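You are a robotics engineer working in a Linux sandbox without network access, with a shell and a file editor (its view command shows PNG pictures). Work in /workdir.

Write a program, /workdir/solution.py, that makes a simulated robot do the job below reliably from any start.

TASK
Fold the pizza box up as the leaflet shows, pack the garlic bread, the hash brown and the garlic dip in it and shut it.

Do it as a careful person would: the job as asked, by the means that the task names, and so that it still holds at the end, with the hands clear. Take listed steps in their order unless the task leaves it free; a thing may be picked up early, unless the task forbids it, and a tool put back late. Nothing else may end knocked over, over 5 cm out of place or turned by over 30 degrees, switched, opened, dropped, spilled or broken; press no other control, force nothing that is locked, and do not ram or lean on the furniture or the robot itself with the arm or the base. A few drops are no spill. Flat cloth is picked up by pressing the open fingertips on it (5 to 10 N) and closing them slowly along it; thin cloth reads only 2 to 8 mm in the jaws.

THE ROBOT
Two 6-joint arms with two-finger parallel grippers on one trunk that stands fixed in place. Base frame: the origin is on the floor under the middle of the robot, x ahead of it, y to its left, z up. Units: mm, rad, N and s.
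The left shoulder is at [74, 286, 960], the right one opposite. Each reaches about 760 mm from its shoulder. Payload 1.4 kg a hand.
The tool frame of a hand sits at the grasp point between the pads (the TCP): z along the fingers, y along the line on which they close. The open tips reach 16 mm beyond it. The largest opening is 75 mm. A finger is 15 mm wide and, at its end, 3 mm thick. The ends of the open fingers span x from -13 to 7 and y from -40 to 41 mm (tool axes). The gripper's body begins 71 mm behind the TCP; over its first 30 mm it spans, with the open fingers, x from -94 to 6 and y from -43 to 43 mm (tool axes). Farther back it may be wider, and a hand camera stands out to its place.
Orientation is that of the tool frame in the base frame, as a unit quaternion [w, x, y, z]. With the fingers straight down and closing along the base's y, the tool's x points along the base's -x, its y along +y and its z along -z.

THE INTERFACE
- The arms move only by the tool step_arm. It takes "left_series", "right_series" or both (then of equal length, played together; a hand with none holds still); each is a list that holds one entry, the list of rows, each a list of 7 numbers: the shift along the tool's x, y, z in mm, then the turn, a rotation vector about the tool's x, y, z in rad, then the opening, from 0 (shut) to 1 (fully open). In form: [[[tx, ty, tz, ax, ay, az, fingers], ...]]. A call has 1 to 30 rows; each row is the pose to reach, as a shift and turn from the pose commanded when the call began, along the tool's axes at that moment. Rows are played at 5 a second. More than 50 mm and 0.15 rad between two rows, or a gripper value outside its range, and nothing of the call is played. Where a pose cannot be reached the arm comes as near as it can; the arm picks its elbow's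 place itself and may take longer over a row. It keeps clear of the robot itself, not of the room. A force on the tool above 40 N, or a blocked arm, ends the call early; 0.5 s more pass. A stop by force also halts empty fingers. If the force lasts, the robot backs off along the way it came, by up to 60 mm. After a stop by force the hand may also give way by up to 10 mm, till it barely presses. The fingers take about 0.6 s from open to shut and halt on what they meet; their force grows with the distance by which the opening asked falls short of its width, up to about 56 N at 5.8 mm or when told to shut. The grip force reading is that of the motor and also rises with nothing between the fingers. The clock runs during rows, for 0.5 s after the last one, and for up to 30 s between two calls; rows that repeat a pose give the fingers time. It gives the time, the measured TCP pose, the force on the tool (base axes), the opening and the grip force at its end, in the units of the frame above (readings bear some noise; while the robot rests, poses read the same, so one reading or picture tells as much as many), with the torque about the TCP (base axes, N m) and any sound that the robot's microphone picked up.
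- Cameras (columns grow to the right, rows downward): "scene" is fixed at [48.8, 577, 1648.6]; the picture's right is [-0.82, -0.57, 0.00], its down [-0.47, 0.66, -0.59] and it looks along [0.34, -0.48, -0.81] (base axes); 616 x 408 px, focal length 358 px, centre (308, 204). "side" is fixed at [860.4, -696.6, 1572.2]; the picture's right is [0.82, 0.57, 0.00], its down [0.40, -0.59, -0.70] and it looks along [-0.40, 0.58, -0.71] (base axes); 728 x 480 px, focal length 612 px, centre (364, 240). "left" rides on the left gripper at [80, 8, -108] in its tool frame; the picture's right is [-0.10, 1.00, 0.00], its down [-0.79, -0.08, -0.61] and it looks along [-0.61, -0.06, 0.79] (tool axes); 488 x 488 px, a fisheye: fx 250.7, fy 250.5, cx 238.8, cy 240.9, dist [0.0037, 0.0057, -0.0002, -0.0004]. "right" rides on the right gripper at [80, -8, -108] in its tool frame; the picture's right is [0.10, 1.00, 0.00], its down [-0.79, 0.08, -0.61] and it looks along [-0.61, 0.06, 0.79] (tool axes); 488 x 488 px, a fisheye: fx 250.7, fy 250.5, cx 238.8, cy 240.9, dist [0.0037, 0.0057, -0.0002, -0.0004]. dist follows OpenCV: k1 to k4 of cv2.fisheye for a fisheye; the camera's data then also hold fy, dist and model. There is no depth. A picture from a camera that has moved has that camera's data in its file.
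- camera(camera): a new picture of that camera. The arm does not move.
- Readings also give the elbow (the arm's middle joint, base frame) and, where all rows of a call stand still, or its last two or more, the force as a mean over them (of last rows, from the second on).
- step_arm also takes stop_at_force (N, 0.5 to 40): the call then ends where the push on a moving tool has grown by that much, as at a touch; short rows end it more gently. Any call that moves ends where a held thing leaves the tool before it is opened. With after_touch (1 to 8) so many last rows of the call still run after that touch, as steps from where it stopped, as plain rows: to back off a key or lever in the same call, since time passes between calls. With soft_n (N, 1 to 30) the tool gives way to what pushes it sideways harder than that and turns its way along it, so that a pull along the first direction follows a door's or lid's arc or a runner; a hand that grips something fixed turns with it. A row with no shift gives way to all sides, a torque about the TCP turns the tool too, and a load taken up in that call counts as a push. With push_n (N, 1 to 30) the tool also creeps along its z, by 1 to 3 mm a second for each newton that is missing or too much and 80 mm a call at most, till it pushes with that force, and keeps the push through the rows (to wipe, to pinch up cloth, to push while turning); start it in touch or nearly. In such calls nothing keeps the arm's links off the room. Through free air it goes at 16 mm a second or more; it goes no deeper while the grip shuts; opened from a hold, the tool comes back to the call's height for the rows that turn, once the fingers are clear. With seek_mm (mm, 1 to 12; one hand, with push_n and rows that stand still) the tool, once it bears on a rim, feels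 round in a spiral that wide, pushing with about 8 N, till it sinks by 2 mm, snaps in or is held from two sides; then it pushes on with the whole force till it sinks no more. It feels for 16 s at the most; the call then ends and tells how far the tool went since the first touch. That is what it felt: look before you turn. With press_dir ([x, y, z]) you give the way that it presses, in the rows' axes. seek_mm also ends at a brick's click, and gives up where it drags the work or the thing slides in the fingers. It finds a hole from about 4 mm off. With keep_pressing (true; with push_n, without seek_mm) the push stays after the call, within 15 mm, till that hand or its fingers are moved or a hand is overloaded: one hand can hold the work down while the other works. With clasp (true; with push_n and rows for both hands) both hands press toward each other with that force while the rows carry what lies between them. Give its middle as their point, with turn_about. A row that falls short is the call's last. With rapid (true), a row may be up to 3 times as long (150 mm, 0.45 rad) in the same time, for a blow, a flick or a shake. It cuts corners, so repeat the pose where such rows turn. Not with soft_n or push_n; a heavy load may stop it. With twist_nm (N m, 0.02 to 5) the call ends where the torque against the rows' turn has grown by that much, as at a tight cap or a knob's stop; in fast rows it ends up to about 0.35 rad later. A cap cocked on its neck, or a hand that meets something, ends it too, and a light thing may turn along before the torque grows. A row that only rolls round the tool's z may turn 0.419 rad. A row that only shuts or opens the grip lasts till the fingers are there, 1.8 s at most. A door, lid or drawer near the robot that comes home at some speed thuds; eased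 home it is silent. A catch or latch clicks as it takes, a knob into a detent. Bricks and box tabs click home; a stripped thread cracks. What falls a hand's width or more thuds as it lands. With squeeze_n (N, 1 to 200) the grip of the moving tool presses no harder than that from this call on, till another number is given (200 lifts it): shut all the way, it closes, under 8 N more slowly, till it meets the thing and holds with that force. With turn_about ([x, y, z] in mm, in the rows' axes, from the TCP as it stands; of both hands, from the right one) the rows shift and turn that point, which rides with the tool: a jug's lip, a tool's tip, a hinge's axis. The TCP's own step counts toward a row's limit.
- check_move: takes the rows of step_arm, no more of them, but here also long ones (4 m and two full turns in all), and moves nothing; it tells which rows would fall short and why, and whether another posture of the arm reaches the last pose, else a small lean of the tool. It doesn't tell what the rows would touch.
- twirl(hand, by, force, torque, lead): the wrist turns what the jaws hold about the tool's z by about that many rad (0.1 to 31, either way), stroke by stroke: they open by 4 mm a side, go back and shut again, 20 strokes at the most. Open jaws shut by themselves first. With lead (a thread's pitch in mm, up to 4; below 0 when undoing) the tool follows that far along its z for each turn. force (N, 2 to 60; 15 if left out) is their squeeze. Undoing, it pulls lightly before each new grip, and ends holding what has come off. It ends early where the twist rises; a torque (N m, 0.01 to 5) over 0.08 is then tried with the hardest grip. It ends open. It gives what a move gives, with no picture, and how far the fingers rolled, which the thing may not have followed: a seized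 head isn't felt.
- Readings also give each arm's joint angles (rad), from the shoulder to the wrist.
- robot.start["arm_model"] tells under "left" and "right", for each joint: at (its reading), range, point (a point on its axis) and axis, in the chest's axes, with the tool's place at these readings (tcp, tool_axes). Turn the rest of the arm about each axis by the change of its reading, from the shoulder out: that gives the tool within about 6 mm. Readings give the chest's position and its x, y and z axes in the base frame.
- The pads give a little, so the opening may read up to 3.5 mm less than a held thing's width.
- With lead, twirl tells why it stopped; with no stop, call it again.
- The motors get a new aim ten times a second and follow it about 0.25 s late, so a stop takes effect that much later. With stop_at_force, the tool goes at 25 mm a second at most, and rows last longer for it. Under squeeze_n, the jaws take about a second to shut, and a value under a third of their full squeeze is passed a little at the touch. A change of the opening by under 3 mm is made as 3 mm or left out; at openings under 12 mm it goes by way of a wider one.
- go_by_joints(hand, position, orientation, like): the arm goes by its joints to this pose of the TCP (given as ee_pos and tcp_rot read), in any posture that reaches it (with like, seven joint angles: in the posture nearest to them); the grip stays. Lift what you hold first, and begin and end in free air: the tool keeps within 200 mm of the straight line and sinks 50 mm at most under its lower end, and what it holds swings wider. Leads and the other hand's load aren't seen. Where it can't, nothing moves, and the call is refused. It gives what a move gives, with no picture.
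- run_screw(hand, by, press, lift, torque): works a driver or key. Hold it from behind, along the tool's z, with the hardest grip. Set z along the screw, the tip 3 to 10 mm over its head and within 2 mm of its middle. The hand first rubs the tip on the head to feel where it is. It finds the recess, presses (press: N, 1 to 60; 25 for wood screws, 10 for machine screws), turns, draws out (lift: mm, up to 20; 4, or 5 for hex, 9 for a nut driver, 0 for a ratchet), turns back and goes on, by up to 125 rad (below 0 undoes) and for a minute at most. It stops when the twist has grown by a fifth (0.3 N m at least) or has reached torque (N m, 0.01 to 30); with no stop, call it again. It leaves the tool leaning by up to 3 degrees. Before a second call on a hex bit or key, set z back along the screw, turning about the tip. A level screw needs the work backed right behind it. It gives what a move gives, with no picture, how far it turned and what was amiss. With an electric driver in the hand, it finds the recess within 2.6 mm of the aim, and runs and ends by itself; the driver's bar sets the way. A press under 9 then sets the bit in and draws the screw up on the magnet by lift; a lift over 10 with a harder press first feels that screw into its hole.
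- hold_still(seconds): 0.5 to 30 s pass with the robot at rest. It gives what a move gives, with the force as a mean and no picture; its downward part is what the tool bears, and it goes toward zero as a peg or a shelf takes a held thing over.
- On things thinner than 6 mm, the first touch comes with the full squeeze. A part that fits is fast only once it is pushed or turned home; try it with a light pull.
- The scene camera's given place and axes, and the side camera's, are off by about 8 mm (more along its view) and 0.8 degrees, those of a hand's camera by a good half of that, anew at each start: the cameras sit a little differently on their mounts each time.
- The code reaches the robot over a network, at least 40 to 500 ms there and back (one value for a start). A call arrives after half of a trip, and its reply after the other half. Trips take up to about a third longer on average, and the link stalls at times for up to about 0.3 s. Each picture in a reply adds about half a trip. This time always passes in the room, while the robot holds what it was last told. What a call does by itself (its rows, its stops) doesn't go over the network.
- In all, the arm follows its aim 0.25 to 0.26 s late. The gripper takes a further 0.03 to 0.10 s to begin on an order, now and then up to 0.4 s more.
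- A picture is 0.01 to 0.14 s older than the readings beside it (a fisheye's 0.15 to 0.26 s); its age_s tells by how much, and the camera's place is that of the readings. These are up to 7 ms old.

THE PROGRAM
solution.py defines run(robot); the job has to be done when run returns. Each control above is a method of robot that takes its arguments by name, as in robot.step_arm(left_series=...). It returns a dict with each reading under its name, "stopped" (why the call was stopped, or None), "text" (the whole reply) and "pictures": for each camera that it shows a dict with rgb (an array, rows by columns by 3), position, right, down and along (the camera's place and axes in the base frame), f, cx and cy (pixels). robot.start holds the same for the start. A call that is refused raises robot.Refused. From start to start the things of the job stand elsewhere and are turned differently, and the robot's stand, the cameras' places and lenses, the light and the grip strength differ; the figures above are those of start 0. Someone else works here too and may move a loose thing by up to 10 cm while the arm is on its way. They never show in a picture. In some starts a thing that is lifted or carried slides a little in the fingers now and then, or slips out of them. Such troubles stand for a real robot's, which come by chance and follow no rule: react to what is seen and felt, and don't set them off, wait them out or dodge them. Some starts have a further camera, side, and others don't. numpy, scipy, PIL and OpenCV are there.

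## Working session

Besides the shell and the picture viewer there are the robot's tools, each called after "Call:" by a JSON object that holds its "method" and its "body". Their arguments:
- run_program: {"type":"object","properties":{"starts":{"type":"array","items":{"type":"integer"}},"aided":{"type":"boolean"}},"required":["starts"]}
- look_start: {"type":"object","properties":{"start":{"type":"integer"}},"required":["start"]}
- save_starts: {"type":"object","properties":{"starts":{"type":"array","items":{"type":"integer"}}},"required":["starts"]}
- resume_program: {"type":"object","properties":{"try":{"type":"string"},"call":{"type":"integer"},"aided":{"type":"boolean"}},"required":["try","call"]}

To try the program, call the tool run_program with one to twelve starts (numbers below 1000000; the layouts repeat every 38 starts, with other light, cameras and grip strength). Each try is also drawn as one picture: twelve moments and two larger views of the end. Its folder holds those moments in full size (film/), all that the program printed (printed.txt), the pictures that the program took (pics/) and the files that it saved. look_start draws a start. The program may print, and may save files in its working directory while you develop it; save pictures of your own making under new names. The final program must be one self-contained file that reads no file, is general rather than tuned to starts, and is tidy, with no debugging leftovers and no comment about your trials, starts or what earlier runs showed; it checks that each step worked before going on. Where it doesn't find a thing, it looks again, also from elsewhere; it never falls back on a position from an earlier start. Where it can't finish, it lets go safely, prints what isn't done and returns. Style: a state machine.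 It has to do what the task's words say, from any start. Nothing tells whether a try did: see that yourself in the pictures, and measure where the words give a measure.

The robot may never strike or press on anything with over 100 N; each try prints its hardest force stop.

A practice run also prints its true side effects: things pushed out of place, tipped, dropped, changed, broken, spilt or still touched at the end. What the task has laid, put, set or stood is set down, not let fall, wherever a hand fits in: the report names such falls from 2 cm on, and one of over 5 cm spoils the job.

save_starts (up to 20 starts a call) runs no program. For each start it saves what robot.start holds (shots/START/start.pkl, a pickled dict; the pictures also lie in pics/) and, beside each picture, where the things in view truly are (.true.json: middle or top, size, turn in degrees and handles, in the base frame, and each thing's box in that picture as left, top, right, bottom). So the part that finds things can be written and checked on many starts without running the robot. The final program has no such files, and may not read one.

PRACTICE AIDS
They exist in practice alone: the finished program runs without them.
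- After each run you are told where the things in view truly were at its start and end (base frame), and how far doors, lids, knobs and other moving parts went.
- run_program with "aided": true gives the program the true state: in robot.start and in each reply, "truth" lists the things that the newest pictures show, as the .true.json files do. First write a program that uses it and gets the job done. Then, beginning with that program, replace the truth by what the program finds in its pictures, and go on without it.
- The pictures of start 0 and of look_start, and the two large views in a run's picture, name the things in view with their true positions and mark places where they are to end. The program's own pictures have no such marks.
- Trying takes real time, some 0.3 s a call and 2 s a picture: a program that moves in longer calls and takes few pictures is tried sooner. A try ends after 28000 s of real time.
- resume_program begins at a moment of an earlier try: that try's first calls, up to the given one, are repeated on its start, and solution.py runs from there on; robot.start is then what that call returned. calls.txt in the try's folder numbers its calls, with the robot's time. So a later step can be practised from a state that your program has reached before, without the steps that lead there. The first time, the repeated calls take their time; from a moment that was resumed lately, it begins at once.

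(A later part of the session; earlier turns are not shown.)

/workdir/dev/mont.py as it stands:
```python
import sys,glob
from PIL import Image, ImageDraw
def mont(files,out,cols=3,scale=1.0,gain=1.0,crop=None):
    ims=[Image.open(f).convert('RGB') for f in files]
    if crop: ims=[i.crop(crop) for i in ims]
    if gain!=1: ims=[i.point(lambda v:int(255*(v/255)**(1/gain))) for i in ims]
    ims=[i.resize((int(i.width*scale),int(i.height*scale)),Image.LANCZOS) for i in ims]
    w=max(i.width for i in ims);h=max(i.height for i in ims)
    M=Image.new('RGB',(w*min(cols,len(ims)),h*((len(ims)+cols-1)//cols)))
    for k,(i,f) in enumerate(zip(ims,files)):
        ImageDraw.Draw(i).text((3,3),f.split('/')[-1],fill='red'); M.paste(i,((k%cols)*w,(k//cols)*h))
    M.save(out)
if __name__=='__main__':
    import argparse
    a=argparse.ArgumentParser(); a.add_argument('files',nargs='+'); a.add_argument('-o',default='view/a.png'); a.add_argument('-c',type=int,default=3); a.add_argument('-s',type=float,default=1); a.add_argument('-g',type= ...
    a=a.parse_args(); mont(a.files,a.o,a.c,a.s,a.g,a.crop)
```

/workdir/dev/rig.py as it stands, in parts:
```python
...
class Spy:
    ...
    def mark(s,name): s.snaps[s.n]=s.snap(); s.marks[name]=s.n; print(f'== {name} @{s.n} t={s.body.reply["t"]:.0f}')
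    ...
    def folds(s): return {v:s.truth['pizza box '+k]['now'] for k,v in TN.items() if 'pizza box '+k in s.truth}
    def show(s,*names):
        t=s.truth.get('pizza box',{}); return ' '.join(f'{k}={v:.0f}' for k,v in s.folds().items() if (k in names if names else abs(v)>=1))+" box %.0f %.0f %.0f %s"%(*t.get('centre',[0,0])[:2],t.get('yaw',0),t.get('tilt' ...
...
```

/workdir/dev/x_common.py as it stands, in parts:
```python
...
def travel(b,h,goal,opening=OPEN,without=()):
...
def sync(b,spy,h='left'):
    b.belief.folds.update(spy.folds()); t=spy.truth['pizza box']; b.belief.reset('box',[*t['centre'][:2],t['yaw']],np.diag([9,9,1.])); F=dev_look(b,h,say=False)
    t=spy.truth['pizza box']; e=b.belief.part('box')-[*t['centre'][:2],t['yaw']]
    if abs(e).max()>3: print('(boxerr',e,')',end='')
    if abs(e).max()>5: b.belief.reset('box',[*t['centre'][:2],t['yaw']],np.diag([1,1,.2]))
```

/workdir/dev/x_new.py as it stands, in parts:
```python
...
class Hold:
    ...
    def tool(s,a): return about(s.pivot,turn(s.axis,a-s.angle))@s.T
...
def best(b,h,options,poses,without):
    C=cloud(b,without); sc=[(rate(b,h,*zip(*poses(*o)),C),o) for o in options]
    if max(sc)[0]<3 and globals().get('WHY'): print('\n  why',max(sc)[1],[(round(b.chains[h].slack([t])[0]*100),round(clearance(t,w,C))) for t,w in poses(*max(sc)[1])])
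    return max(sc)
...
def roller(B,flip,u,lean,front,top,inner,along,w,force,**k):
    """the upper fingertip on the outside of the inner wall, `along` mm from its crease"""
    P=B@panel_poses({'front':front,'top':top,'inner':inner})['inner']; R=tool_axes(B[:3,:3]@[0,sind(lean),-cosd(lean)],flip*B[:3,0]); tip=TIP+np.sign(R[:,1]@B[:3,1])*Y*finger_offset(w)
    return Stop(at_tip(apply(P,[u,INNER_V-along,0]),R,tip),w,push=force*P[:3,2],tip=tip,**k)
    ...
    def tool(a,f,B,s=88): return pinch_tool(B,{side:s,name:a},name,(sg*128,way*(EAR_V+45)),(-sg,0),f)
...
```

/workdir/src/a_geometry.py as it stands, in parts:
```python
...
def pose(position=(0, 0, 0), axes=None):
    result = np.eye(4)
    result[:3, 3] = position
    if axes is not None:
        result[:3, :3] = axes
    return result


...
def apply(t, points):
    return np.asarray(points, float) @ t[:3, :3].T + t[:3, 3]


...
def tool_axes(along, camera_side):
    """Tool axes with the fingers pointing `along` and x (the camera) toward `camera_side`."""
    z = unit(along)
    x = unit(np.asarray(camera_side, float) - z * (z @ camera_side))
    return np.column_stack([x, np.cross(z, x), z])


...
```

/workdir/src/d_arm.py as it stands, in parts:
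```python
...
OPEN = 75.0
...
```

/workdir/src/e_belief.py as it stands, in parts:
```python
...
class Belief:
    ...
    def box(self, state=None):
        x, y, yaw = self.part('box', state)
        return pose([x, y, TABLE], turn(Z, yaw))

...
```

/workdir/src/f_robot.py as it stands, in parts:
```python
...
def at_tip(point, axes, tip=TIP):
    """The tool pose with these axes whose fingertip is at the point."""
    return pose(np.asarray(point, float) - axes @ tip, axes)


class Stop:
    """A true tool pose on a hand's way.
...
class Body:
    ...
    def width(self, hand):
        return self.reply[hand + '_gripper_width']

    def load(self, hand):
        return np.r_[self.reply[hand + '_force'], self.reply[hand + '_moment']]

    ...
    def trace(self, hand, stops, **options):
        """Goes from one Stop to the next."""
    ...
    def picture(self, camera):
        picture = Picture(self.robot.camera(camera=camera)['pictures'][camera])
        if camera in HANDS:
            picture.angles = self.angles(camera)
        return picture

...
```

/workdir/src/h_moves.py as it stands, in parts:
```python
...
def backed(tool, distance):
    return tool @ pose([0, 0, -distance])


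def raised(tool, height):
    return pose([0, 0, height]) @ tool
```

```bash
cd /workdir; cat src/a_geometry.py src/b_box.py src/f_robot.py src/h_moves.py
```

```text
import math
import re

import cv2
import numpy as np
from scipy.linalg import block_diag
from scipy.ndimage import gaussian_filter, map_coordinates, maximum_filter1d
from scipy.optimize import least_squares
from scipy.spatial import ConvexHull
from scipy.spatial.transform import Rotation

X, Y, Z = np.eye(3)
HANDS = ('left', 'right')


# --------------------------------------------------------------------------
# Geometry (mm; poses are 4 x 4 matrices)
# --------------------------------------------------------------------------

def unit(v):
    v = np.asarray(v, float)
    return v / np.linalg.norm(v, axis=-1, keepdims=True)


def sind(degrees):
    return math.sin(math.radians(degrees))


def cosd(degrees):
    return math.cos(math.radians(degrees))


def rotation(vector):
    return cv2.Rodrigues(np.asarray(vector, float))[0]


def rotation_vector(matrix):
    return Rotation.from_matrix(matrix).as_rotvec()


def turn(axis, degrees):
    return rotation(unit(axis) * math.radians(degrees))


def pose(position=(0, 0, 0), axes=None):
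    result = np.eye(4)
    result[:3, 3] = position
    if axes is not None:
        result[:3, :3] = axes
    return result


def inverse(t):
    return pose(-t[:3, :3].T @ t[:3, 3], t[:3, :3].T)


def apply(t, points):
    return np.asarray(points, float) @ t[:3, :3].T + t[:3, 3]


def about(point, matrix):
    """The pose that turns space by `matrix` round `point`."""
    point = np.asarray(point, float)
    return pose(point - matrix @ point, matrix)


def tool_axes(along, camera_side):
    """Tool axes with the fingers pointing `along` and x (the camera) toward `camera_side`."""
    z = unit(along)
    x = unit(np.asarray(camera_side, float) - z * (z @ camera_side))
    return np.column_stack([x, np.cross(z, x), z])


def blend(a, b, share):
    """The pose that lies `share` of the way from a to b."""
    swing = rotation(rotation_vector(a[:3, :3].T @ b[:3, :3]) * share)
    return pose(a[:3, 3] + share * (b[:3, 3] - a[:3, 3]), a[:3, :3] @ swing)


def gap(a, b):
    """Distance (mm) and angle (rad) between two poses."""
    return (np.linalg.norm(a[:3, 3] - b[:3, 3]),
            np.linalg.norm(rotation_vector(a[:3, :3].T @ b[:3, :3])))


def heading(t):
    return math.degrees(math.atan2(t[1, 0], t[0, 0]))


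# --------------------------------------------------------------------------
# The box.  Its frame has the origin under the middle of the floor, u across
# the blank, v toward the lid and z up.  "-" and "+" name the sign of u.
# --------------------------------------------------------------------------

CARD = 3.0
SIDE_U, SIDE_EDGE_U, EAR_V = 101.5, 149.7, 103.2
FRONT_V, TOP_V, INNER_V, INNER_EDGE_V = -106.5, -154.5, -161.2, -207.0
BACK_V, LID_V, FLAP_V, FLAP_EDGE_V = 106.9, 154.7, 358.2, 398.5
WING_U, WING_EDGE_U = 97.2, 137.5
WALL = SIDE_EDGE_U - SIDE_U
SIGNS = {'-': -1, '+': 1}


class Panel:
    """One stiff piece of the blank: its parent, the crease to it, and its cut edges."""

    def __init__(self, parent, crease, cuts):
        self.parent = parent
        self.cuts = [np.array(cut, float) for cut in cuts]
        corners = np.vstack(self.cuts + ([crease] if crease else [])).astype(np.float32)
        self.hull = cv2.convexHull(corners)[:, 0].astype(float)
        self.middle = self.hull.mean(0)
        along = np.roll(self.hull, -1, 0) - self.hull
        self.normals = unit(np.column_stack([along[:, 1], -along[:, 0]]))
        self.offsets = (self.normals * self.hull).sum(1)
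        self.crease = None
        if crease:
            self.crease = np.array([[*end, CARD / 2] for end in crease])
            self.axis = unit(self.crease[1] - self.crease[0])
            if np.cross(self.axis, np.r_[self.middle, 0] - self.crease[0])[2] < 0:
                self.axis = -self.axis


def mirrored(points, sign):
    return [(sign * u, v) for u, v in points]


def both(points):
    return [mirrored(points, -1), mirrored(points, 1)]


def across(half, v):
    return [(-half, v), (half, v)]


def blank_panels():
    corners = [(SIDE_U, FRONT_V), (SIDE_U, -EAR_V)], [(SIDE_U, EAR_V), (SIDE_U, BACK_V)]
    tab = [(98.5, INNER_V), (96, INNER_EDGE_V), (74, INNER_EDGE_V), (72.5, -210.2),
           (40.5, -210.2), (39, INNER_EDGE_V), (0, INNER_EDGE_V)]
    panels = {
        'floor': Panel(None, None, both(corners[0]) + both(corners[1])),
        'front': Panel('floor', across(SIDE_U, FRONT_V), both([(103, FRONT_V), (103, TOP_V)])),
        'top': Panel('front', across(98.5, TOP_V), both([(98.5, TOP_V), (98.5, INNER_V)])),
        'inner': Panel('top', across(98.5, INNER_V), both(tab)),
        'back': Panel('floor', across(SIDE_U, BACK_V), both([(103, BACK_V), (103, LID_V)])),
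        'lid': Panel('back', across(WING_U, LID_V),
                     both([(WING_U, LID_V), (WING_U, 161)]) + both([(WING_U, 352), (WING_U, FLAP_V)])),
        'flap': Panel('lid', across(93, FLAP_V), both([(93, FLAP_V), (81.5, FLAP_EDGE_V), (0, FLAP_EDGE_V)])),
    }
    wing = [(WING_U, 161), (108, 165), (118, 173), (127, 185), (WING_EDGE_U, 205),
            (WING_EDGE_U, 337), (WING_U, 352)]
    for end, sign in SIGNS.items():
        panels['side' + end] = Panel('floor', mirrored([(SIDE_U, -EAR_V), (SIDE_U, EAR_V)], sign),
                                     [mirrored([(SIDE_EDGE_U, -EAR_V), (SIDE_EDGE_U, EAR_V)], sign)])
        for name, way, tip in (('front ear', -1, 162.7), ('back ear', 1, 158.3)):
            ear = [(105, way * EAR_V), (105, way * tip), (138.5, way * tip),
                   (148, way * (tip - 17)), (148, way * EAR_V)]
            panels[name + end] = Panel('side' + end, mirrored([ear[0], ear[-1]], sign), [mirrored(ear, sign)])
        panels['wing' + end] = Panel('lid', mirrored([wing[0], wing[-1]], sign), [mirrored(wing, sign)])
    return panels


PANELS = blank_panels()
SLOTS = both([(38, -97.8), (75, -97.8), (75, -102.2), (38, -102.2), (38, -97.8)])


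def panel_poses(folds):
    """For each panel, the pose that takes its flat place to its folded place."""
    poses = {}
    for name, panel in PANELS.items():
        if panel.parent is None:
            poses[name] = np.eye(4)
        else:
            poses[name] = poses[panel.parent] @ about(panel.crease[0], turn(panel.axis, folds.get(name, 0)))
    return poses


def first_hits(poses, eye, targets):
    """Where the lines from the eye to the targets meet each panel (0 eye, 1 target, inf never)."""
    hits = np.full((len(PANELS), len(targets)), np.inf)
    for row, (name, panel) in enumerate(PANELS.items()):
        back = inverse(poses[name])
        start = apply(back, eye)
        way = apply(back, targets) - start
        with np.errstate(divide='ignore', invalid='ignore'):
            for face in (0, CARD):
                share = (face - start[2]) / way[:, 2]
                spot = start[:2] + share[:, None] * way[:, :2]
                inside = (share > 0) & (spot @ panel.normals.T <= panel.offsets).all(1)
                hits[row] = np.where(inside, np.minimum(share, hits[row]), hits[row])
    return hits


def line_marks(spacing=7.0):
    """Points along all cut edges and creases: panel, is-crease, place, direction, outward normal."""
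    marks = []

    def add(name, a, b, is_crease, inside, outward=1):
        length = np.linalg.norm(b - a)
        along = (b - a) / length
        normal = np.array([along[1], -along[0]])
        normal *= outward * np.sign(normal @ (a - inside))
        count = int((length - 3) / spacing + 0.4)
        for k in range(count):
            place = a + along * (1.5 + (length - 3) * (k + 0.5) / count)
            marks.append((list(PANELS).index(name), is_crease, [*place, CARD / 2], [*along, 0], [*normal, 0]))

    for name, panel in PANELS.items():
        for cut in panel.cuts:
            for a, b in zip(cut, cut[1:]):
                add(name, a, b, False, panel.middle)
        if panel.crease is not None:
            add(name, panel.crease[0, :2], panel.crease[1, :2], True, panel.middle)
    return [np.array(column) for column in zip(*marks)]


MARK_PANEL, MARK_CREASE, MARK_PLACE, MARK_ALONG, MARK_OUT = line_marks()


# --------------------------------------------------------------------------
# Moving and looking
# --------------------------------------------------------------------------

class Failed(Exception):
    """A step did not work."""


def at_tip(point, axes, tip=TIP):
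    """The tool pose with these axes whose fingertip is at the point."""
    return pose(np.asarray(point, float) - axes @ tip, axes)


class Stop:
    """A true tool pose on a hand's way.

    The joints are soft, so the command leads by as much as makes the point `tip` exert the force `push`.
    The way there takes `rows` rows or more, of `pace` mm at most; it is straight, or a `swing` of the joints.
    """

    def __init__(self, tool, opening=None, push=(0, 0, 0), tip=TIP, rows=1, pace=46, swing=False):
        self.tool, self.opening, self.push, self.tip = tool, opening, np.asarray(push, float), tip
        self.rows, self.pace, self.swing = rows, pace, swing


def read_pose(reply, hand):
    w, x, y, z = reply[hand + '_tcp_rot']
    return pose(reply[hand + '_ee_pos'], Rotation.from_quat([x, y, z, w]).as_matrix())


class Body:
    """The robot, moved in true places by way of the belief."""

    def __init__(self, robot):
        self.robot, self.reply = robot, robot.start
        start = robot.start
        self.chains = {hand: Chain(start['arm_model'][hand], np.array(start['chest position'])) for hand in HANDS}
        self.belief = Belief(self.chains)
        self.commands = {hand: read_pose(start, hand) for hand in HANDS}
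        self.openings = {hand: start[hand + '_gripper_width'] for hand in HANDS}
        self.mounts = {hand: inverse(self.commands[hand]) @ Picture(start['pictures'][hand]).eye for hand in HANDS}

    def angles(self, hand):
        return np.array(self.reply[hand + '_joint angles'])[JOINTS]

    def width(self, hand):
        return self.reply[hand + '_gripper_width']

    def load(self, hand):
        return np.r_[self.reply[hand + '_force'], self.reply[hand + '_moment']]

    def tool(self, hand):
        return self.belief.truly(hand, self.angles(hand), self.load(hand)) @ read_pose(self.reply, hand)

    def tips(self, hand):
        """The two fingertips in the tool's frame."""
        return TIP + np.outer([-1, 1], Y) * finger_offset(self.width(hand))

    def touched(self, hand, heights):
        """Takes over that a fingertip rests on something; `heights` tells what lies under each."""
        above = apply(self.tool(hand), self.tips(hand))[:, 2] - heights
        k = above.argmin()
        if abs(above[k]) > 5:
            raise Failed(f'the {hand} hand does not rest where it should')
        self.belief.touched(hand, self.angles(hand), self.load(hand),
                            apply(read_pose(self.reply, hand), self.tips(hand)[k]), heights[k])
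        return above

    def play(self, hand, commands, openings, gripping=True, **options):
        """Sends commanded poses, one a row.  Unless `gripping`, it is no fault if the jaws lose touch."""
        done = 0
        while done < len(commands):
            part = slice(done, done + 30)
            steps = [inverse(self.commands[hand]) @ command for command in commands[part]]
            rows = [[*step[:3, 3].tolist(), *rotation_vector(step[:3, :3]).tolist(), float(np.clip(width / OPEN, 0, 1))]
                    for step, width in zip(steps, openings[part])]
            self.reply = self.robot.step_arm(**{hand + '_series': [rows]}, **options)
            self.commands[hand], self.openings[hand] = commands[part][-1], openings[part][-1]
            short = [line for line in self.reply['text'].split('\n') if 'out of reach' in line or 'would meet' in line]
            stopped = self.reply['stopped'] or ''
            if stopped or short:
                self.commands[hand] = read_pose(self.reply, hand)
                if short or gripping or 'held thing left' not in stopped:
                    raise Failed(f'the {hand} arm stopped: {stopped or short[0]}')
                done += int(re.search(r'row (\d+)', stopped).group(1))
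                commands = commands[:done] + [blend(self.commands[hand], commands[done - 1], k) for k in (0.5, 1)] + commands[done:]
                openings = openings[:done] + openings[done - 1:done] * 2 + openings[done:]
            else:
                done += len(rows)

    def trace(self, hand, stops, **options):
        """Goes from one Stop to the next."""
        chain, commands, openings = self.chains[hand], [self.commands[hand]], [self.openings[hand]]
        for stop in stops:
            load = np.r_[stop.push, np.cross(stop.tool[:3, :3] @ stop.tip, stop.push) / 1000]
            start, goal = commands[-1], self.belief.order(hand, stop.tool, load)
            way = chain.sweep(start, goal) if stop.swing else lambda share: blend(start, goal, share)
            fine = [way(share) for share in np.linspace(0, 1, 7)]
            longest = (np.array([gap(a, b) for a, b in zip(fine, fine[1:])]) / [stop.pace, 0.14]).max()
            count = max(stop.rows, math.ceil(6 * longest))
            commands += [way((k + 1) / count) for k in range(count)]
            openings += [openings[-1] if stop.opening is None else stop.opening] * count
        self.play(hand, commands[1:], openings[1:], **options)

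    def picture(self, camera):
        picture = Picture(self.robot.camera(camera=camera)['pictures'][camera])
        if camera in HANDS:
            picture.angles = self.angles(camera)
        return picture

    def cover_hand(self, hand, picture):
        back = inverse(remounted(self.mounts[hand], self.belief.part(hand)))
        picture.hide([apply(back, hull) for hull in hand_hulls(self.width(hand))[:6]])


# --------------------------------------------------------------------------
# Ways of bending a crease with one hand
# --------------------------------------------------------------------------

KEEPS, KEEPS_HELD, SETTING_TIME = 0.5, 0.59, 4.0        # the share of a bend that stays, and after so many s
JAW = 1 / (2 * finger_offset(1.0))                      # the opening read, for each mm between the pads
WIDEST = OPEN / JAW
FULL_PRESS = 27.0                                       # N; well under the force at which the arm stops


class Jaws:
    """A hand set across a crease: one fingertip, the anchor, stands on the flat card inside of it."""

    def __init__(self, box, name, along, flip):
        panel = PANELS[name]
        self.axis = box[:3, :3] @ panel.axis
        self.out = np.cross(Z, self.axis)
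        self.axes = tool_axes(-Z, flip * self.axis)
        self.inner = -np.sign(self.axes[:, 1] @ self.out)
        self.corner = apply(box, panel.crease.mean(0)) + along * self.axis + CARD / 2 * Z

    def stop(self, roll, inset, between, lift=0.0, press=0.0, shove=0.0, **more):
        """Rolled inward round the anchor by `roll` degrees, with `between` mm from pad to pad."""
        tip = TIP + self.inner * between / 2 * Y
        return Stop(at_tip(self.corner - inset * self.out + lift * Z, turn(self.axis, roll) @ self.axes, tip),
                    push=-press * Z - shove * self.out, tip=tip, **more)


class Stroke:
    """The anchor holds the card down, the other pad takes the panel's free edge, and the hand rolls.

    All hangs on friction, so the press is kept right step by step, and the squeeze is eased as the hand
    leans.  A steep panel slides up the pad and ends pinched by its faces.
    """

    def __init__(self, body, hand, jaws, length, angle):
        self.body, self.hand, self.jaws, self.angle = body, hand, jaws, angle
        span = length * cosd(angle) + CARD / 2 * sind(angle)
        self.inset = self.farthest = min(25.0, WIDEST - 6 - span)
        self.between = self.inset + span - 1
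        self.flat = angle < 4.5
        self.order, self.press, self.shove = -3.5 if self.flat else -1.5 if angle < 12 else 0.0, 17.0, 0.0
        self.wanted = FULL_PRESS if angle < 18 else 22.0
        self.roll = 0.0

    def stop(self, **more):
        return self.jaws.stop(self.order, self.inset, self.between, 0, self.press, self.shove, **more)

    def anchor_inset(self):
        anchor = apply(self.body.tool(self.hand), self.body.tips(self.hand)[int(self.jaws.inner > 0)])
        return (self.jaws.corner - anchor) @ self.jaws.out

    def go(self, stops, **options):
        """Moves, then feels how far the hand has rolled, where the anchor is, and how hard it presses."""
        body, hand = self.body, self.hand
        body.trace(hand, stops, **options)
        self.roll = math.degrees(math.asin(body.tool(hand)[:3, 2] @ self.jaws.out))
        self.between = body.width(hand) / JAW
        self.inset = np.clip(self.anchor_inset(), 0, self.farthest)
        self.press += 0.7 * np.clip(self.wanted - body.load(hand)[2], -12, 7)

    def gripping(self):
        return self.body.reply[self.hand + '_gripper_force'] > 2 and self.body.width(self.hand) > 1

    def take(self):
        """The pad is laid to the edge while the fingertips still slide; then the anchor is pressed down."""
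        stop, order, inset, between = self.jaws.stop, self.order, self.inset, self.between
        wide = between + 7
        self.go([stop(order, inset, wide, 9, opening=wide * JAW), stop(order, inset, wide, 5),
                 stop(order, inset, wide, 0, 2, rows=2), stop(order, inset, between, 0, 2, opening=between * JAW, rows=2),
                 self.stop(rows=3)], squeeze_n=self.squeeze())
        self.go([self.stop(rows=2), self.stop(opening=0, rows=2)])

    def squeeze(self):
        if self.flat and self.roll < 18:
            return 18
        if self.angle < 18:
            return np.interp(self.roll, [8, 16, 24], [14, 10, 7])
        return np.interp(self.roll, [8, 20], [10, 7])

    def roll_to(self, last):
        """Returns whether the edge is still held."""
        while self.gripping() and self.roll < last - 3 and self.order < last + 12:
            if self.roll > 0 and self.angle < 18:
                shoved = self.body.load(self.hand)[:3] @ self.jaws.out
                self.shove += np.clip(0.7 * (np.interp(self.roll, [15, 25], [7, 3]) - shoved), -3, 3)
            step = 5 if self.flat and self.roll < 18 else 8 if self.roll < 20 and self.angle < 18 else 15
            self.order += min(step, last - self.roll)
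            self.go([self.stop()], squeeze_n=self.squeeze())
        return self.gripping()

    def pinch(self, last):
        """Returns whether the panel has come to lie between the pads."""
        self.order, self.inset, self.between = 0.0, 2, CARD
        self.go([self.stop(rows=9)], squeeze_n=32)
        if not 1 < self.between < 8:
            return False
        self.order, self.wanted, self.press = last + 3, 12, self.press - 10
        self.go([self.stop()])
        self.order += np.clip(last - self.roll, -8, 8)
        return True

    def hold(self):
        self.go([self.stop(rows=2), self.stop(rows=round(5 * SETTING_TIME) - 5)])

    def release(self):
        stop, roll, inset = self.jaws.stop, self.roll, self.anchor_inset()
        wide = min(WIDEST, self.between + 45)
        self.body.trace(self.hand, [stop(roll, inset, wide, 2, 4, opening=wide * JAW, rows=2),
                                    stop(0.7 * roll, inset + 5, WIDEST, 9, opening=OPEN),
                                    stop(0, inset + 15, WIDEST, 12), stop(0, inset + 15, WIDEST, 72)])


def pinch_tool(box, folds, name, spot, inward, flip):
    """The tool pose with the fingertips on both faces of a panel, at its flat `spot`, pointing `inward`."""
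    inward = unit([*inward, 0])
    flat = at_tip([*spot, CARD / 2], tool_axes(inward, flip * np.cross(Z, inward)))
    return box @ panel_poses(folds)[name] @ flat


def backed(tool, distance):
    return tool @ pose([0, 0, -distance])


def raised(tool, height):
    return pose([0, 0, height]) @ tool
```

```bash
cd /workdir; cat dev/rig.py dev/x_common.py dev/mk dev/calls.py src/g_space.py dev/e28.py dev/e29.py; cat /tmp/e.py; python3 dev/calls.py 052_start35 122 138 right front top inner
```

```text
# ---------------- dev rig ----------------
import pickle,os,time
np.set_printoptions(suppress=True,precision=1,linewidth=200)
TN={'left side':'side-','right side':'side+','left front ear':'front ear-','right front ear':'front ear+','left back ear':'back ear-','right back ear':'back ear+','front wall':'front','wall top':'top','inner wall':'inner','back wall':'back','lid':'lid','lid flap':'flap','left lid wing':'wing-','right lid wing':'wing+'}
class Spy:
    """wraps the robot: logs calls, keeps the truth"""
    def __init__(s,robot):
        s.r=robot; s.start=robot.start; s.Refused=robot.Refused; s.log=[]; s.truth={}; s.note(robot.start); s.n=0; s.body=None; s.snaps={}; s.marks={}
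    def snap(s):
        d={k:v for k,v in vars(s.body).items() if k not in('robot','belief','chains','reply')}
        return pickle.dumps(dict(body=d,belief={k:v for k,v in vars(s.body.belief).items() if k!='chains'},reply={k:v for k,v in s.body.reply.items() if k not in('pictures','truth')},truth=s.truth,model=s.model))
    def mark(s,name): s.snaps[s.n]=s.snap(); s.marks[name]=s.n; print(f'== {name} @{s.n} t={s.body.reply["t"]:.0f}')
    def note(s,r):
        for t in r.get('truth') or []: s.truth[t['name']]=t
    def __getattr__(s,name):
        def call(**kw):
            r=getattr(s.r,name)(**kw); s.note(r); s.n+=1
            e=dict(n=s.n,name=name,kw=kw,reply={k:v for k,v in r.items() if k not in('pictures','truth')},true=dict(s.truth))
            if s.body is not None and name=='camera':
                b=s.body; e.update(state=b.belief.state.copy(),cov=b.belief.covariance.astype(np.float32),folds=dict(b.belief.folds),last={k:v for k,v in b.reply.items() if k not in('pictures','truth')})
            if s.body is not None: e['cmd']=dict(s.body.commands)
            for l in r['text'].split('\n'):
                if any(w in l for w in('click','thud','crack','heard')): print('SOUND',l[:100])
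            s.log.append(e); return r
        return call
    def folds(s): return {v:s.truth['pizza box '+k]['now'] for k,v in TN.items() if 'pizza box '+k in s.truth}
    def show(s,*names):
        t=s.truth.get('pizza box',{}); return ' '.join(f'{k}={v:.0f}' for k,v in s.folds().items() if (k in names if names else abs(v)>=1))+" box %.0f %.0f %.0f %s"%(*t.get('centre',[0,0])[:2],t.get('yaw',0),t.get('tilt') or '')
    def save(s): s.snaps[s.n]=s.snap(); pickle.dump(dict(log=s.log,snaps=s.snaps,marks=s.marks,model=s.model),open('log.pkl','wb'))
def dev_look(b,h,loose={},say=True):
    p=b.picture(h); b.cover_hand(h,p); F=b.belief.fit(h,p,p.angles,loose)
    if F.share>0.4: b.belief.accept(F)
    if say or F.share<=0.4: print(' look',h,F.count,'%.2f %.1f'%(F.share,F.surprise),F.change[:3],{k:round(F.folds[k]) for k in loose})
    return F
def dev_calibrate(b,spy,hands=HANDS):
    t=spy.truth['pizza box']; b.belief.reset('box',[*t['centre'][:2],t['yaw']],np.diag([9,9,1.])); B=b.belief.box()
    park={'left':pose([250,480,960],tool_axes(-Z,-X)),'right':pose([250,-480,960],tool_axes(-Z,-X))}
    b.park=park
    for h in hands:
        foot=b.chains[h].points[0]
        for k,(p,roll,tilt,lean) in enumerate((((30,0,130),0,15,0),((0,-60,110),70,10,15),((0,60,110),-70,10,-15),((90,0,90),0,30,0))):
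            p=apply(B,p); out=unit((p-foot)*[1,1,0]); R=tool_axes(turn(np.cross(out,Z),tilt)@turn(out,lean)@-Z,turn(Z,roll)@-out)
            if b.chains[h].slack([at_tip(p,R)])[0]<0.02: print('skip',h,k); continue
            b.trace(h,[Stop(at_tip(p,R),swing=True),Stop(at_tip(p,R))])
            if k==0:
                r=fit_mount(b.picture(h),b.mounts[h]); b.belief.reset(h,*r)
            dev_look(b,h,say=False)
    print('box',b.belief.part('box'),spy.show())
def run(robot):
    spy=Spy(robot)
    if 'RESUME' in globals():
        import base64,zlib
        d=pickle.loads(zlib.decompress(base64.b64decode(RESUME[1]))); spy.n=RESUME[0]; spy.truth={**d['truth'],**spy.truth}; spy.model=d['model']
        b=Body.__new__(Body); vars(b).update(d['body']); b.robot=spy; b.reply=d['reply']
        b.chains={h:Chain(spy.model[h],np.array([0,0,960.])) for h in HANDS}; b.belief=Belief(b.chains); vars(b.belief).update(d['belief'])
    else: b=Body(spy); spy.model=robot.start['arm_model']
    spy.body=b
    try: experiment(b,spy)
    except Failed as e: print('FAILED',e)
    finally: spy.save()
def cloud(b,without=()):
    T=b.robot.truth; P=[apply(pose(T[n]['centre'],turn(Z,T[n]['yaw'])),lattice(*[np.linspace(-a/2,a/2,6) for a in T[n]['size']])) for n in('garlic bread','hash brown','garlic dip') if n in T]
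    return np.vstack([TRUNK,box_cloud(b.belief.box(),b.belief.folds,without)]+P)
def travel(b,h,goal,opening=OPEN,without=()):
    now=b.tool(h); C=cloud(b,without); ch=b.chains[h]; need=min(12,clearance(now,b.width(h),C)-2,clearance(goal,opening,C)-2)
    def over(T,top,out): return pose(out*unit((T[:3,3]-ch.points[0])*[1,1,0])+max(0,top-T[2,3])*Z)@T
    ways=[[]]
    for top in np.arange(min(now[2,3],goal[2,3])+30,1120,30):
        ways+=[[over(now,top,o1),over(goal,top,o2)] for o1,o2 in((0,0),(0,50),(50,0),(50,50),(0,-50),(-50,0),(-50,50),(50,-50),(100,100),(-50,-50))]
    for vias in ways:
        if vias and ch.slack(np.array(vias)).min()<0.05: continue
        P=[now,*vias,goal]; W=[b.width(h)]+[opening]*2
        if all(clearance(way(k),w,C)>need for way,w in ((ch.sweep(p,q),w) for p,q,w in zip(P,P[1:],W)) for k in np.linspace(0.06,.94,10)): break
    else: raise Failed('no way')
    b.trace(h,[Stop(p,None if k==0 and vias else opening,swing=True) for k,p in enumerate(P[1:])]+[Stop(goal)])
def rate(b,h,tools,widths,C):
    s=b.chains[h].slack(np.array([b.belief.order(h,t) for t in tools])).min()
    return min(s*100,min(clearance(t,w,C) for t,w in zip(tools,np.broadcast_to(widths,len(tools)))))
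def sync(b,spy,h='left'):
    b.belief.folds.update(spy.folds()); t=spy.truth['pizza box']; b.belief.reset('box',[*t['centre'][:2],t['yaw']],np.diag([9,9,1.])); F=dev_look(b,h,say=False)
    t=spy.truth['pizza box']; e=b.belief.part('box')-[*t['centre'][:2],t['yaw']]
    if abs(e).max()>3: print('(boxerr',e,')',end='')
    if abs(e).max()>5: b.belief.reset('box',[*t['centre'][:2],t['yaw']],np.diag([1,1,.2]))
#!/bin/bash
# dev/mk exp.py [run mark]
cat /workdir/src/*.py /workdir/dev/rig.py /workdir/dev/x_common.py /workdir/dev/x_new.py "$1" > /workdir/solution.py
if [ -n "$2" ]; then python3 - "$2" "$3" >> /workdir/solution.py <<'P'
import sys,pickle,base64,zlib,glob
D=pickle.load(open(glob.glob(f'/workdir/runs/{sys.argv[1]}*/log.pkl')[0],'rb')); n=int(sys.argv[2])
print('RESUME=',(n,base64.b64encode(zlib.compress(D['snaps'][n]))))
P
fi
import sys
exec(open('/workdir/dev/lib.py').read())
D=pickle.load(open(glob.glob(f'/workdir/runs/{sys.argv[1]}*/log.pkl')[0],'rb')); a,z=int(sys.argv[2]),int(sys.argv[3]); h=sys.argv[4] if len(sys.argv)>4 else 'left'; names=sys.argv[5:]
snap=pickle.loads(D['snaps'][min([k for k in D['snaps'] if k>=z] or [max(D['snaps'])])])
ch={k:Chain(D['model'][k],np.array([0,0,960.])) for k in HANDS}; bel=Belief(ch); vars(bel).update(snap['belief']); NT={v:'pizza box '+k for k,v in TN.items()}
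f=lambda v:','.join('%.0f'%x for x in v)
for e in D['log']:
    if a<=e['n']<=z and e['name']!='camera' and (h+'_series' in e['kw'] or e['name']!='step_arm'):
        r=e['reply']; ang=np.array(r[h+'_joint angles'])[JOINTS]; ld=np.r_[r[h+'_force'],r[h+'_moment']]
        T=bel.truly(h,ang,ld)@read_pose(r,h); t=e.get('true',{}).get('pizza box'); B=pose([*t['centre'][:2],740],turn(Z,t['yaw'])) if t else bel.box(); T=inverse(B)@T; w=r[h+'_gripper_width']
        print(e['n'],f(apply(T,TIP+Y*finger_offset(w))),'/',f(apply(T,TIP-Y*finger_offset(w))),'z',f(np.degrees(np.arcsin(T[:2,2]))),'w%.0f g%.0f'%(w,r[h+'_gripper_force']),'F',f(ld[:3]@B[:3,:3]),'box',t and f([*t['centre'][:2],t['yaw']]),f([e['true'][NT[n]]['now'] for n in names]),'STOP'*bool(r['stopped']))


# --------------------------------------------------------------------------
# Room for the hands.  Whatever stands above the table is a cloud of points.
# --------------------------------------------------------------------------

def lattice(xs, ys, zs):
    return np.stack(np.meshgrid(xs, ys, zs), -1).reshape(-1, 3).astype(float)


def post(x, y, radius, low, high):
    return np.array([(x + radius * cosd(a), y + radius * sind(a), z)
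                     for a in range(0, 360, 30) for z in np.arange(low, high + 1, 20)])


TRUNK = np.vstack([lattice([172], np.arange(-425, 426, 12), [790, 825, 862]),
                   lattice(np.arange(60, 172, 20), np.arange(-425, 426, 25), [862]),
                   post(60, 300, 70, 860, 1000), post(60, -300, 70, 860, 1000)])


def panel_points(panel, spacing):
    ring = np.vstack([np.linspace(a, b, 1 + math.ceil(np.linalg.norm(b - a) / 5))[:-1]
                      for a, b in zip(panel.hull, np.roll(panel.hull, -1, 0))])
    low, high = panel.hull.min(0), panel.hull.max(0)
    inner = lattice(np.arange(low[0], high[0], spacing), np.arange(low[1], high[1], spacing), [0])[:, :2]
    inner = inner[(inner @ panel.normals.T < panel.offsets - 2).all(1)]
    return np.c_[np.vstack([ring, inner]), np.full(len(ring) + len(inner), CARD / 2)]


PANEL_POINTS = {name: panel_points(panel, 14) for name, panel in PANELS.items()}


def box_cloud(box, folds, without=()):
    poses = panel_poses(folds)
    cloud = np.vstack([apply(box @ poses[name], PANEL_POINTS[name]) for name in PANELS if name not in without])
    return cloud[cloud[:, 2] > TABLE + CARD]


WRIST_HULL = post(-44, 0, 46, -285, -165)
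FINGER_PLANES = [ConvexHull(hull).equations for hull in hand_hulls(0)[2:4]]
BODY_PLANES = [ConvexHull(hull).equations for hull in hand_hulls(0)[4:] + [WRIST_HULL]]
BODY_CORNERS = np.vstack(hand_hulls(0)[4:] + [WRIST_HULL])


def clearance(tool, width, cloud):
    """How far (mm, up to 40) a hand stays from the cloud, and its body from the table."""
    points = apply(inverse(tool), cloud)
    points = points[(np.abs(points - [0, 0, -135]) < [140, 105, 190]).all(1)]
    room = min(40.0, apply(tool, BODY_CORNERS)[:, 2].min() - TABLE - CARD)
    if len(points):
        folded = np.c_[points[:, 0], np.abs(points[:, 1]) - finger_offset(width), points[:, 2]]
        for planes, spots in [(p, folded) for p in FINGER_PLANES] + [(p, points) for p in BODY_PLANES]:
            room = min(room, (spots @ planes[:, :3].T + planes[:, 3]).max(1).min())
    return room
def experiment(b,spy):
    dev_calibrate(b,spy,['left']); spy.mark('cal')
    do_drag(b,spy,'left',(400,330,0)); spy.mark('drag')
    for e in '-+': lift_ear(b,spy,'left',e)
    for e in '-+': start_side(b,spy,'left',e)
    fold_side(b,spy,'left','+')
    fold_side(b,spy,'left','-')
    for e in('front ear+','front ear-','back ear+','back ear-'): ear(b,spy,e,150 if 'front' in e else 140)
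    spy.mark('ears')
    park(b,'left'); calibrate_right(b,spy); park(b,'right'); spy.mark('calr')
    do_carry(b,spy,"left","side-",0,(385,245,-8))
    do_front_up(b,spy); park(b,'right'); spy.mark('front')
    do_hook(b,spy); spy.mark('hook')
    do_carry(b,spy,"left","side-",0,(380,162,-5)); spy.mark("carry")
    do_roll(b,spy); spy.mark('roll')
def experiment(b,spy):
    park(b,'left'); do_hook(b,spy); spy.mark('hook')
    do_roll(b,spy); spy.mark('roll')
def experiment(b,spy):
    do_roll(b,spy); spy.mark('roll')
126 -12,-194,78 / -12,-233,33 z 0,50 w58 g0 F 1,0,-1 box 363,188,-15 22,53,1 
128 -13,-70,47 / -13,-114,12 z 0,38 w55 g0 F -0,-1,2 box 363,188,-15 90,94,7 
130 -14,-88,22 / -14,-110,22 z -1,-1 w21 g9 F 1,3,7 box 362,185,-15 89,97,61 
132 -14,-91,23 / -14,-105,23 z -0,1 w14 g42 F 2,-1,11 box 362,185,-15 90,73,97 
134 -14,-86,18 / -14,-110,18 z -1,0 w24 g1 F -1,-2,1 box 362,185,-15 88,78,80 
135 -13,-40,68 / -12,-116,68 z 0,-0 w74 g0 F 0,1,-0 box 363,186,-15 51,56,51 
```

```bash
cd /workdir; cat > dev/e30.py <<'E'
def experiment(b,spy,h='right',u=-15):
    P=b.tool('left'); B=b.belief.box(); F=spy.folds(); f0=F['front']; t0=F['top']+F['inner']; say=lambda n:print(' '+n,spy.show('front','top','inner','side+','front ear+'),'w%.1f'%b.width(h),b.load(h)[:3])
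    first=lambda f:roller(b.belief.box(),f,u,50,f0,t0,0,28,58,0).tool
    s,(f,)=best(b,h,[(1,),(-1,)],lambda f:[(backed(first(f),40),58),(first(f),58),(roller(B,f,u,0,90,90,90,33,10,0).tool,10),(raised(roller(B,f,u,0,90,90,90,33,10,0).tool,50),40)],['front','top','inner','front ear+','front ear-']); print('roll',f,'%.0f'%s)
    travel(b,h,backed(first(f),40),58); sync(b,spy,h); B=b.belief.box(); R=lambda *a,**k:roller(B,f,u,*a,**k)
    b.trace(h,[Stop(first(f),pace=25)]+[R(50-10*k,f0+(90-f0)*k,t0+(88-t0)*k**2,0,28+5*k,58-5*k,1+3*k) for k in np.linspace(0,1,9)[1:]]+[R(40,90,88,0,33,53,4)],gripping=False,squeeze_n=200); b.picture(h); say('up')
    b.trace(h,[R(l,90,90,a,s,w,p) for l,a,s,w,p in((34,8,33,48,8),(28,17,34,44,11),(22,27,35,40,11),(16,37,37,37,10),(10,47,39,33,9),(5,57,41,29,8),(0,65,43,25,7),(0,65,43,25,7))],gripping=False); b.picture(h); say('down'); spy.mark('down')
    T=R(0,90,90,90,41,9.4,0).tool
    b.trace(h,[Stop(T,16),Stop(T,0,rows=5)],gripping=False); b.picture(h); say('shut'); spy.mark('shut')
    b.trace(h,[Stop(T,24,rows=2)],gripping=False); b.picture(h); say('open')
    W=pose(25*B[:3,1])@T; b.trace(h,[Stop(W,OPEN,rows=2),Stop(raised(W,55))],gripping=False); sync(b,spy,h); say('->')
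E
dev/mk dev/e30.py 052_start35 125
```

```text
(no output)
```

Call:
{"method": "resume_program", "body": {"try": "052_start35", "call": 125, "aided": true}}

```text
start 35: the program ran to its end; ended at 367 s after 12 calls; force stops 0; side effects: order box left side is still touched; picture: runs/053_start35/film.png
truly, at the start (base frame, mm): pizza box middle [405.0, 235.0, 741.0], turned -11.0 degrees; garlic bread middle [444.0, -226.0, 760.0], turned -170.0 degrees; pizza box inside top [406.0, 237.0, 743.0], turned -11.0 degrees; hash brown middle [444.0, -136.0, 759.0], turned -180.0 degrees; garlic dip middle [415.0, -56.0, 764.0], turned -162.0 degrees; pizza box left front ear middle [257.0, 129.0, 741.0], turned to -0.0 degrees (shut 90.0, open 0.0); pizza box front wall middle [380.0, 107.0, 741.0], turned to -0.0 degrees (shut 90.0, open 0.0); pizza box wall top middle [375.0, 80.0, 741.0], turned to 0.0 degrees (shut 90.0, open 0.0); pizza box inner wall middle [370.0, 53.0, 741.0], turned to 0.0 degrees (shut 90.0, open 0.0); pizza box left side middle [282.0, 259.0, 741.0], turned to 0.0 degrees (shut 90.0, open 0.0); pizza box right front ear middle [503.0, 81.0, 741.0], turned to -0.0 degrees (shut 90.0, open 0.0); order board middle [435.0, -142.0, 745.0], turned -174.0 degrees; pizza box right side middle [529.0, 211.0, 741.0], turned to 0.0 degrees (shut 90.0, open 0.0); pizza box left back ear middle [307.0, 387.0, 741.0], turned to 0.0 degrees (shut 90.0, open 0.0); pizza box back wall middle [431.0, 363.0, 741.0], turned to -0.0 degrees (shut 90.0, open 0.0); pizza box right back ear middle [554.0, 339.0, 741.0], turned to 0.0 degrees (shut 90.0, open 0.0)
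truly, at the end (base frame, mm): pizza box middle [362.0, 187.0, 741.0], turned -15.0 degrees; garlic bread middle [444.0, -226.0, 760.0], turned -170.0 degrees; pizza box inside top [363.0, 188.0, 743.0], turned -15.0 degrees; hash brown middle [444.0, -136.0, 759.0], turned -180.0 degrees; garlic dip middle [415.0, -56.0, 764.0], turned -162.0 degrees; pizza box wall top middle [335.0, 87.0, 791.0], turned to 70.0 degrees (shut 90.0, open 0.0); pizza box inner wall middle [337.0, 91.0, 768.0], turned to 107.4 degrees (shut 90.0, open 0.0); pizza box front wall middle [335.0, 83.0, 766.0], turned to 89.7 degrees (shut 90.0, open 0.0); pizza box left side middle [265.0, 213.0, 766.0], turned to 91.3 degrees (shut 90.0, open 0.0); pizza box left back ear middle [318.0, 310.0, 765.0], turned to 80.2 degrees (shut 90.0, open 0.0); pizza box left front ear middle [266.0, 105.0, 765.0], turned to 89.6 degrees (shut 90.0, open 0.0); pizza box right front ear middle [405.0, 68.0, 766.0], turned to 89.6 degrees (shut 90.0, open 0.0); pizza box back wall middle [396.0, 313.0, 742.0], turned to 0.1 degrees (shut 90.0, open 0.0); pizza box right side middle [460.0, 160.0, 766.0], turned to 90.0 degrees (shut 90.0, open 0.0); pizza box right back ear middle [462.0, 272.0, 765.0], turned to 79.5 degrees (shut 90.0, open 0.0); pizza box left lid wing middle [317.0, 467.0, 742.0], turned to 0.3 degrees (shut 90.0, open 0.0)
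truly, parts that move: pizza box left front ear turns from 90 (shut) to 0 (open) degrees: -0 at the start, -0 to 90 on the way, 89.6 at the end; pizza box front wall turns from 90 (shut) to 0 (open) degrees: -0 at the start, -0 to 90.5 on the way, 89.7 at the end; pizza box wall top turns from 90 (shut) to 0 (open) degrees: 0 at the start, 0 to 96.8 on the way, 70 at the end; pizza box inner wall turns from 90 (shut) to 0 (open) degrees: 0 at the start, 0 to 109.8 on the way, 107.4 at the end; pizza box left side turns from 90 (shut) to 0 (open) degrees: 0 at the start, 0 to 91.4 on the way, 91.3 at the end; pizza box right front ear turns from 90 (shut) to 0 (open) degrees: -0 at the start, -0 to 91.4 on the way, 89.6 at the end; pizza box right side turns from 90 (shut) to 0 (open) degrees: 0 at the start, 0 to 90.1 on the way, 90 at the end; pizza box left back ear turns from 90 (shut) to 0 (open) degrees: 0 at the start, 0 to 80.2 on the way, 80.2 at the end
roll -1 4
 up side+=90 front ear+=91 front=90 top=95 inner=7 box 363 188 -15  w54.6 [ 0.3 -3.5  4.5]
 down side+=90 front ear+=90 front=89 top=97 inner=62 box 362 186 -15  w25.2 [1.8 2.3 7.1]
== down @131 t=360
 shut side+=90 front ear+=90 front=90 top=70 inner=110 box 362 187 -15  w8.4 [-0.3 -2.4  6.2]
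== shut @133 t=363
 open side+=90 front ear+=90 front=90 top=70 inner=108 box 362 187 -15  w24.4 [ 0.5 -1.1  1.6]
 -> side+=90 front ear+=90 front=90 top=70 inner=107 box 362 187 -15  w75.0 [ 0.5  0.1 -0.5]
```

```bash
cd /workdir; python3 - <<'E'
import pickle
D=pickle.load(open('runs/053_start35/log.pkl','rb'))
for e in D['log']:
    if e['n'] in (132,134): print(e['reply']['text'][:900]); print([k for k in e['reply']])
    if e['n']==137: print(e['true']['pizza box inner wall'], e['true']['pizza box'])
E
ls runs/053_start35/pics; python3 dev/mont.py $(ls runs/053_start35/pics/*right.png | tail -4) -c 2 -s 1
```

```text
t: 363.1
left_ee_pos: [278.2, 267.8, 780.8]
left_tcp_rot: [0.0, -0.596, 0.803, -0.004]
left_force: [-0.4, -0.3, 5.7]
left_mean force: [-0.54, -0.5, 5.87]
left_moment: [-0.05, -0.06, -0.01]
left_gripper_width: 2.2
left_gripper_force: 51.8
left_joint angles: [-0.047, 0.204, 0.0, 2.508, 0.424, 1.564, 1.23]
left_elbow: [133.1, 303.0, 1219.0]
right_ee_pos: [318.2, 92.7, 771.4]
right_tcp_rot: [-0.03, 0.112, 0.993, 0.024]
right_force: [-0.3, -2.4, 6.2]
right_mean force: [0.22, -2.01, 6.65]
right_moment: [0.0, 0.05, -0.01]
right_gripper_width: 8.4
right_gripper_force: 42.6
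right_joint angles: [0.878, 1.042, 0.0, 1.112, 0.983, 1.494, 1.103]
right_elbow: [218.0, -109.1, 1093.0]
right joints allow a turn about the tool's z of: [0.873, -3.316]
chest position: [0.1, 0.0, 959.9]
chest axes: [[1.0, 0.0, 0.0001], [0.0, 1.0, 0.0001], [-0.0001, -0.0001, 1.0]]
['stopped', 'text', 't', 'left_ee_pos', 'left_tcp_rot', 'left_force', 'left_mean force', 'left_moment', 'left_gripper_width', 'left_gripper_force', 'left_joint angles', 'left_elbow', 'right_ee_pos', 'right_tcp_rot', 'right_force', 'right_mean force', 'right_moment', 'right_gripper_width', 'right_gripper_force', 'right_joint angles', 'right_elbow', "right joints allow a turn about the tool's z of", 'chest position', 'chest axes']
t: 364.7
left_ee_pos: [278.1, 267.8, 780.8]
left_tcp_rot: [0.0, -0.596, 0.803, -0.004]
left_force: [-0.5, 0.0, 6.7]
left_mean force: [-0.47, -0.45, 6.55]
left_moment: [0.05, -0.03, -0.02]
left_gripper_width: 2.2
left_gripper_force: 52.3
left_joint angles: [-0.047, 0.204, 0.0, 2.508, 0.424, 1.564, 1.23]
left_elbow: [133.1, 303.0, 1219.0]
right_ee_pos: [318.8, 93.4, 768.3]
right_tcp_rot: [-0.028, 0.111, 0.993, 0.023]
right_force: [0.5, -1.1, 1.6]
right_mean force: [-0.62, -1.19, 1.77]
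right_moment: [0.0, -0.03, 0.02]
right_gripper_width: 24.4
right_gripper_force: 0.1
right_joint angles: [0.88, 1.049, 0.0, 1.11, 0.974, 1.499, 1.103]
right_elbow: [219.0, -108.1, 1092.0]
right joints allow a turn about the tool's z of: [0.873, -3.316]
chest position: [0.1, 0.0, 959.9]
chest axes: [[1.0, 0.0, 0.0001], [0.0, 1.0, 0.0001], [-0.0001, -0.0001, 1.0]]
['stopped', 'text', 't', 'left_ee_pos', 'left_tcp_rot', 'left_force', 'left_mean force', 'left_moment', 'left_gripper_width', 'left_gripper_force', 'left_joint angles', 'left_elbow', 'right_ee_pos', 'right_tcp_rot', 'right_force', 'right_mean force', 'right_moment', 'right_gripper_width', 'right_gripper_force', 'right_joint angles', 'right_elbow', "right joints allow a turn about the tool's z of", 'chest position', 'chest axes']
{'name': 'pizza box inner wall', 'centre': [337.0, 91.0, 768.0], 'handles': [[337.0, 91.0, 753.0]], 'moves': 'turns', 'axis': [-0.97, 0.26, 0.0], 'pivot': [336.0, 89.0, 792.0], 'now': 107.4, 'shut_open': [90.0, 0.0]} {'name': 'pizza box', 'centre': [362.0, 187.0, 741.0], 'size': [203.0, 213.0, 3.0], 'yaw': -15.0, 'tilt': 0, 'foot_top_z': [740.0, 743.0]}
163_right.json
163_right.png
165_right.json
165_right.png
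167_right.json
167_right.png
170_right.json
170_right.png
172_right.json
172_right.png
174_right.json
174_right.png
```

View /workdir/view/a.png

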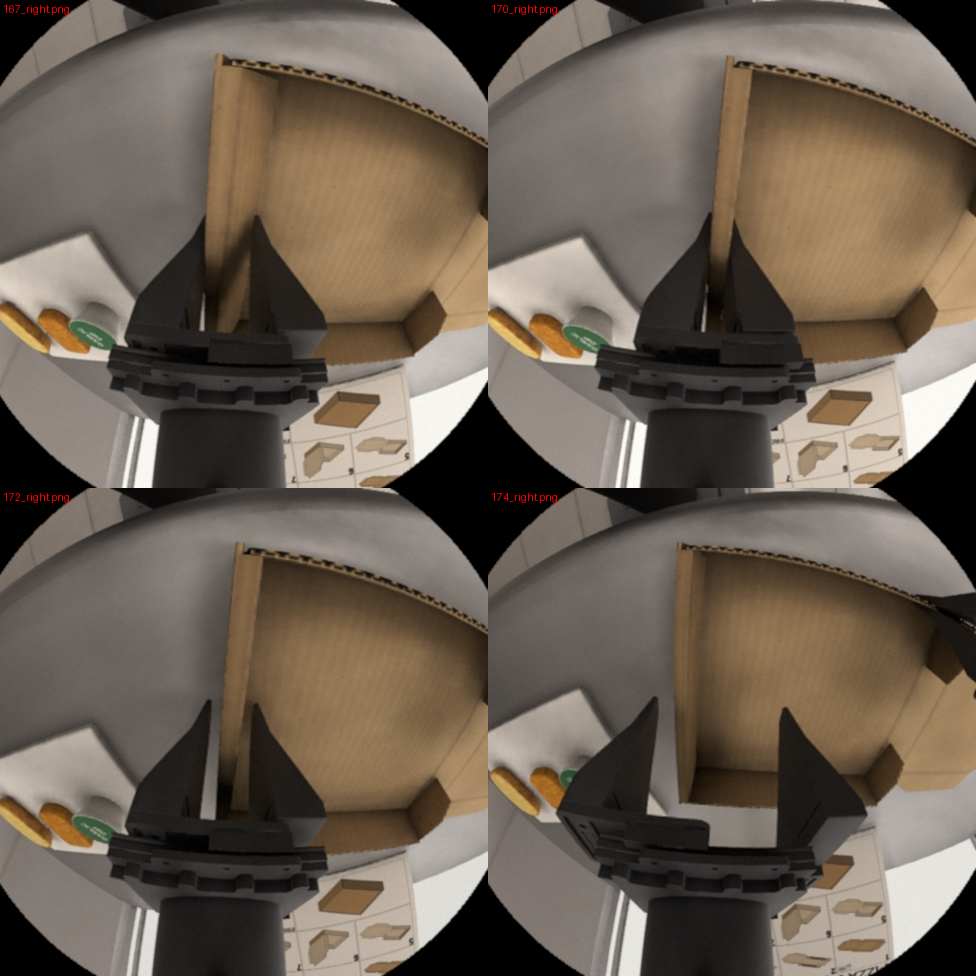

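```bash
cd /workdir; cat > dev/e31.py <<'E'
def experiment(b,spy,h='right',u=-15):
    B=b.belief.box(); say=lambda n:print(' '+n,spy.show('front','top','inner','side+','front ear+'),'w%.1f'%b.width(h),b.load(h)[:3])
    tool=lambda f:at_tip(apply(b.belief.box(),[0,-101,53]),tool_axes(-Z,f*B[:3,1]))
    s,(f,)=best(b,h,[(1,),(-1,)],lambda f:[(tool(f),OPEN)],['front','top','inner','front ear+','front ear-']); print('press',f,'%.0f'%s)
    travel(b,h,raised(tool(f),30),OPEN); sync(b,spy,h); T=tool(f)
    for p in (3,8,14,20,26):
        b.trace(h,[Stop(T,push=-p*Z,rows=3,pace=15)]); say('p%d'%p)
    b.trace(h,[Stop(raised(T,40))]); sync(b,spy,h); say('->')
E
python3 -c "
import pickle
D=pickle.load(open('runs/053_start35/log.pkl','rb')); print(D['snaps'].keys())"; dev/mk dev/e31.py 053_start35 137
```

```text
dict_keys([131, 133, 137])
```

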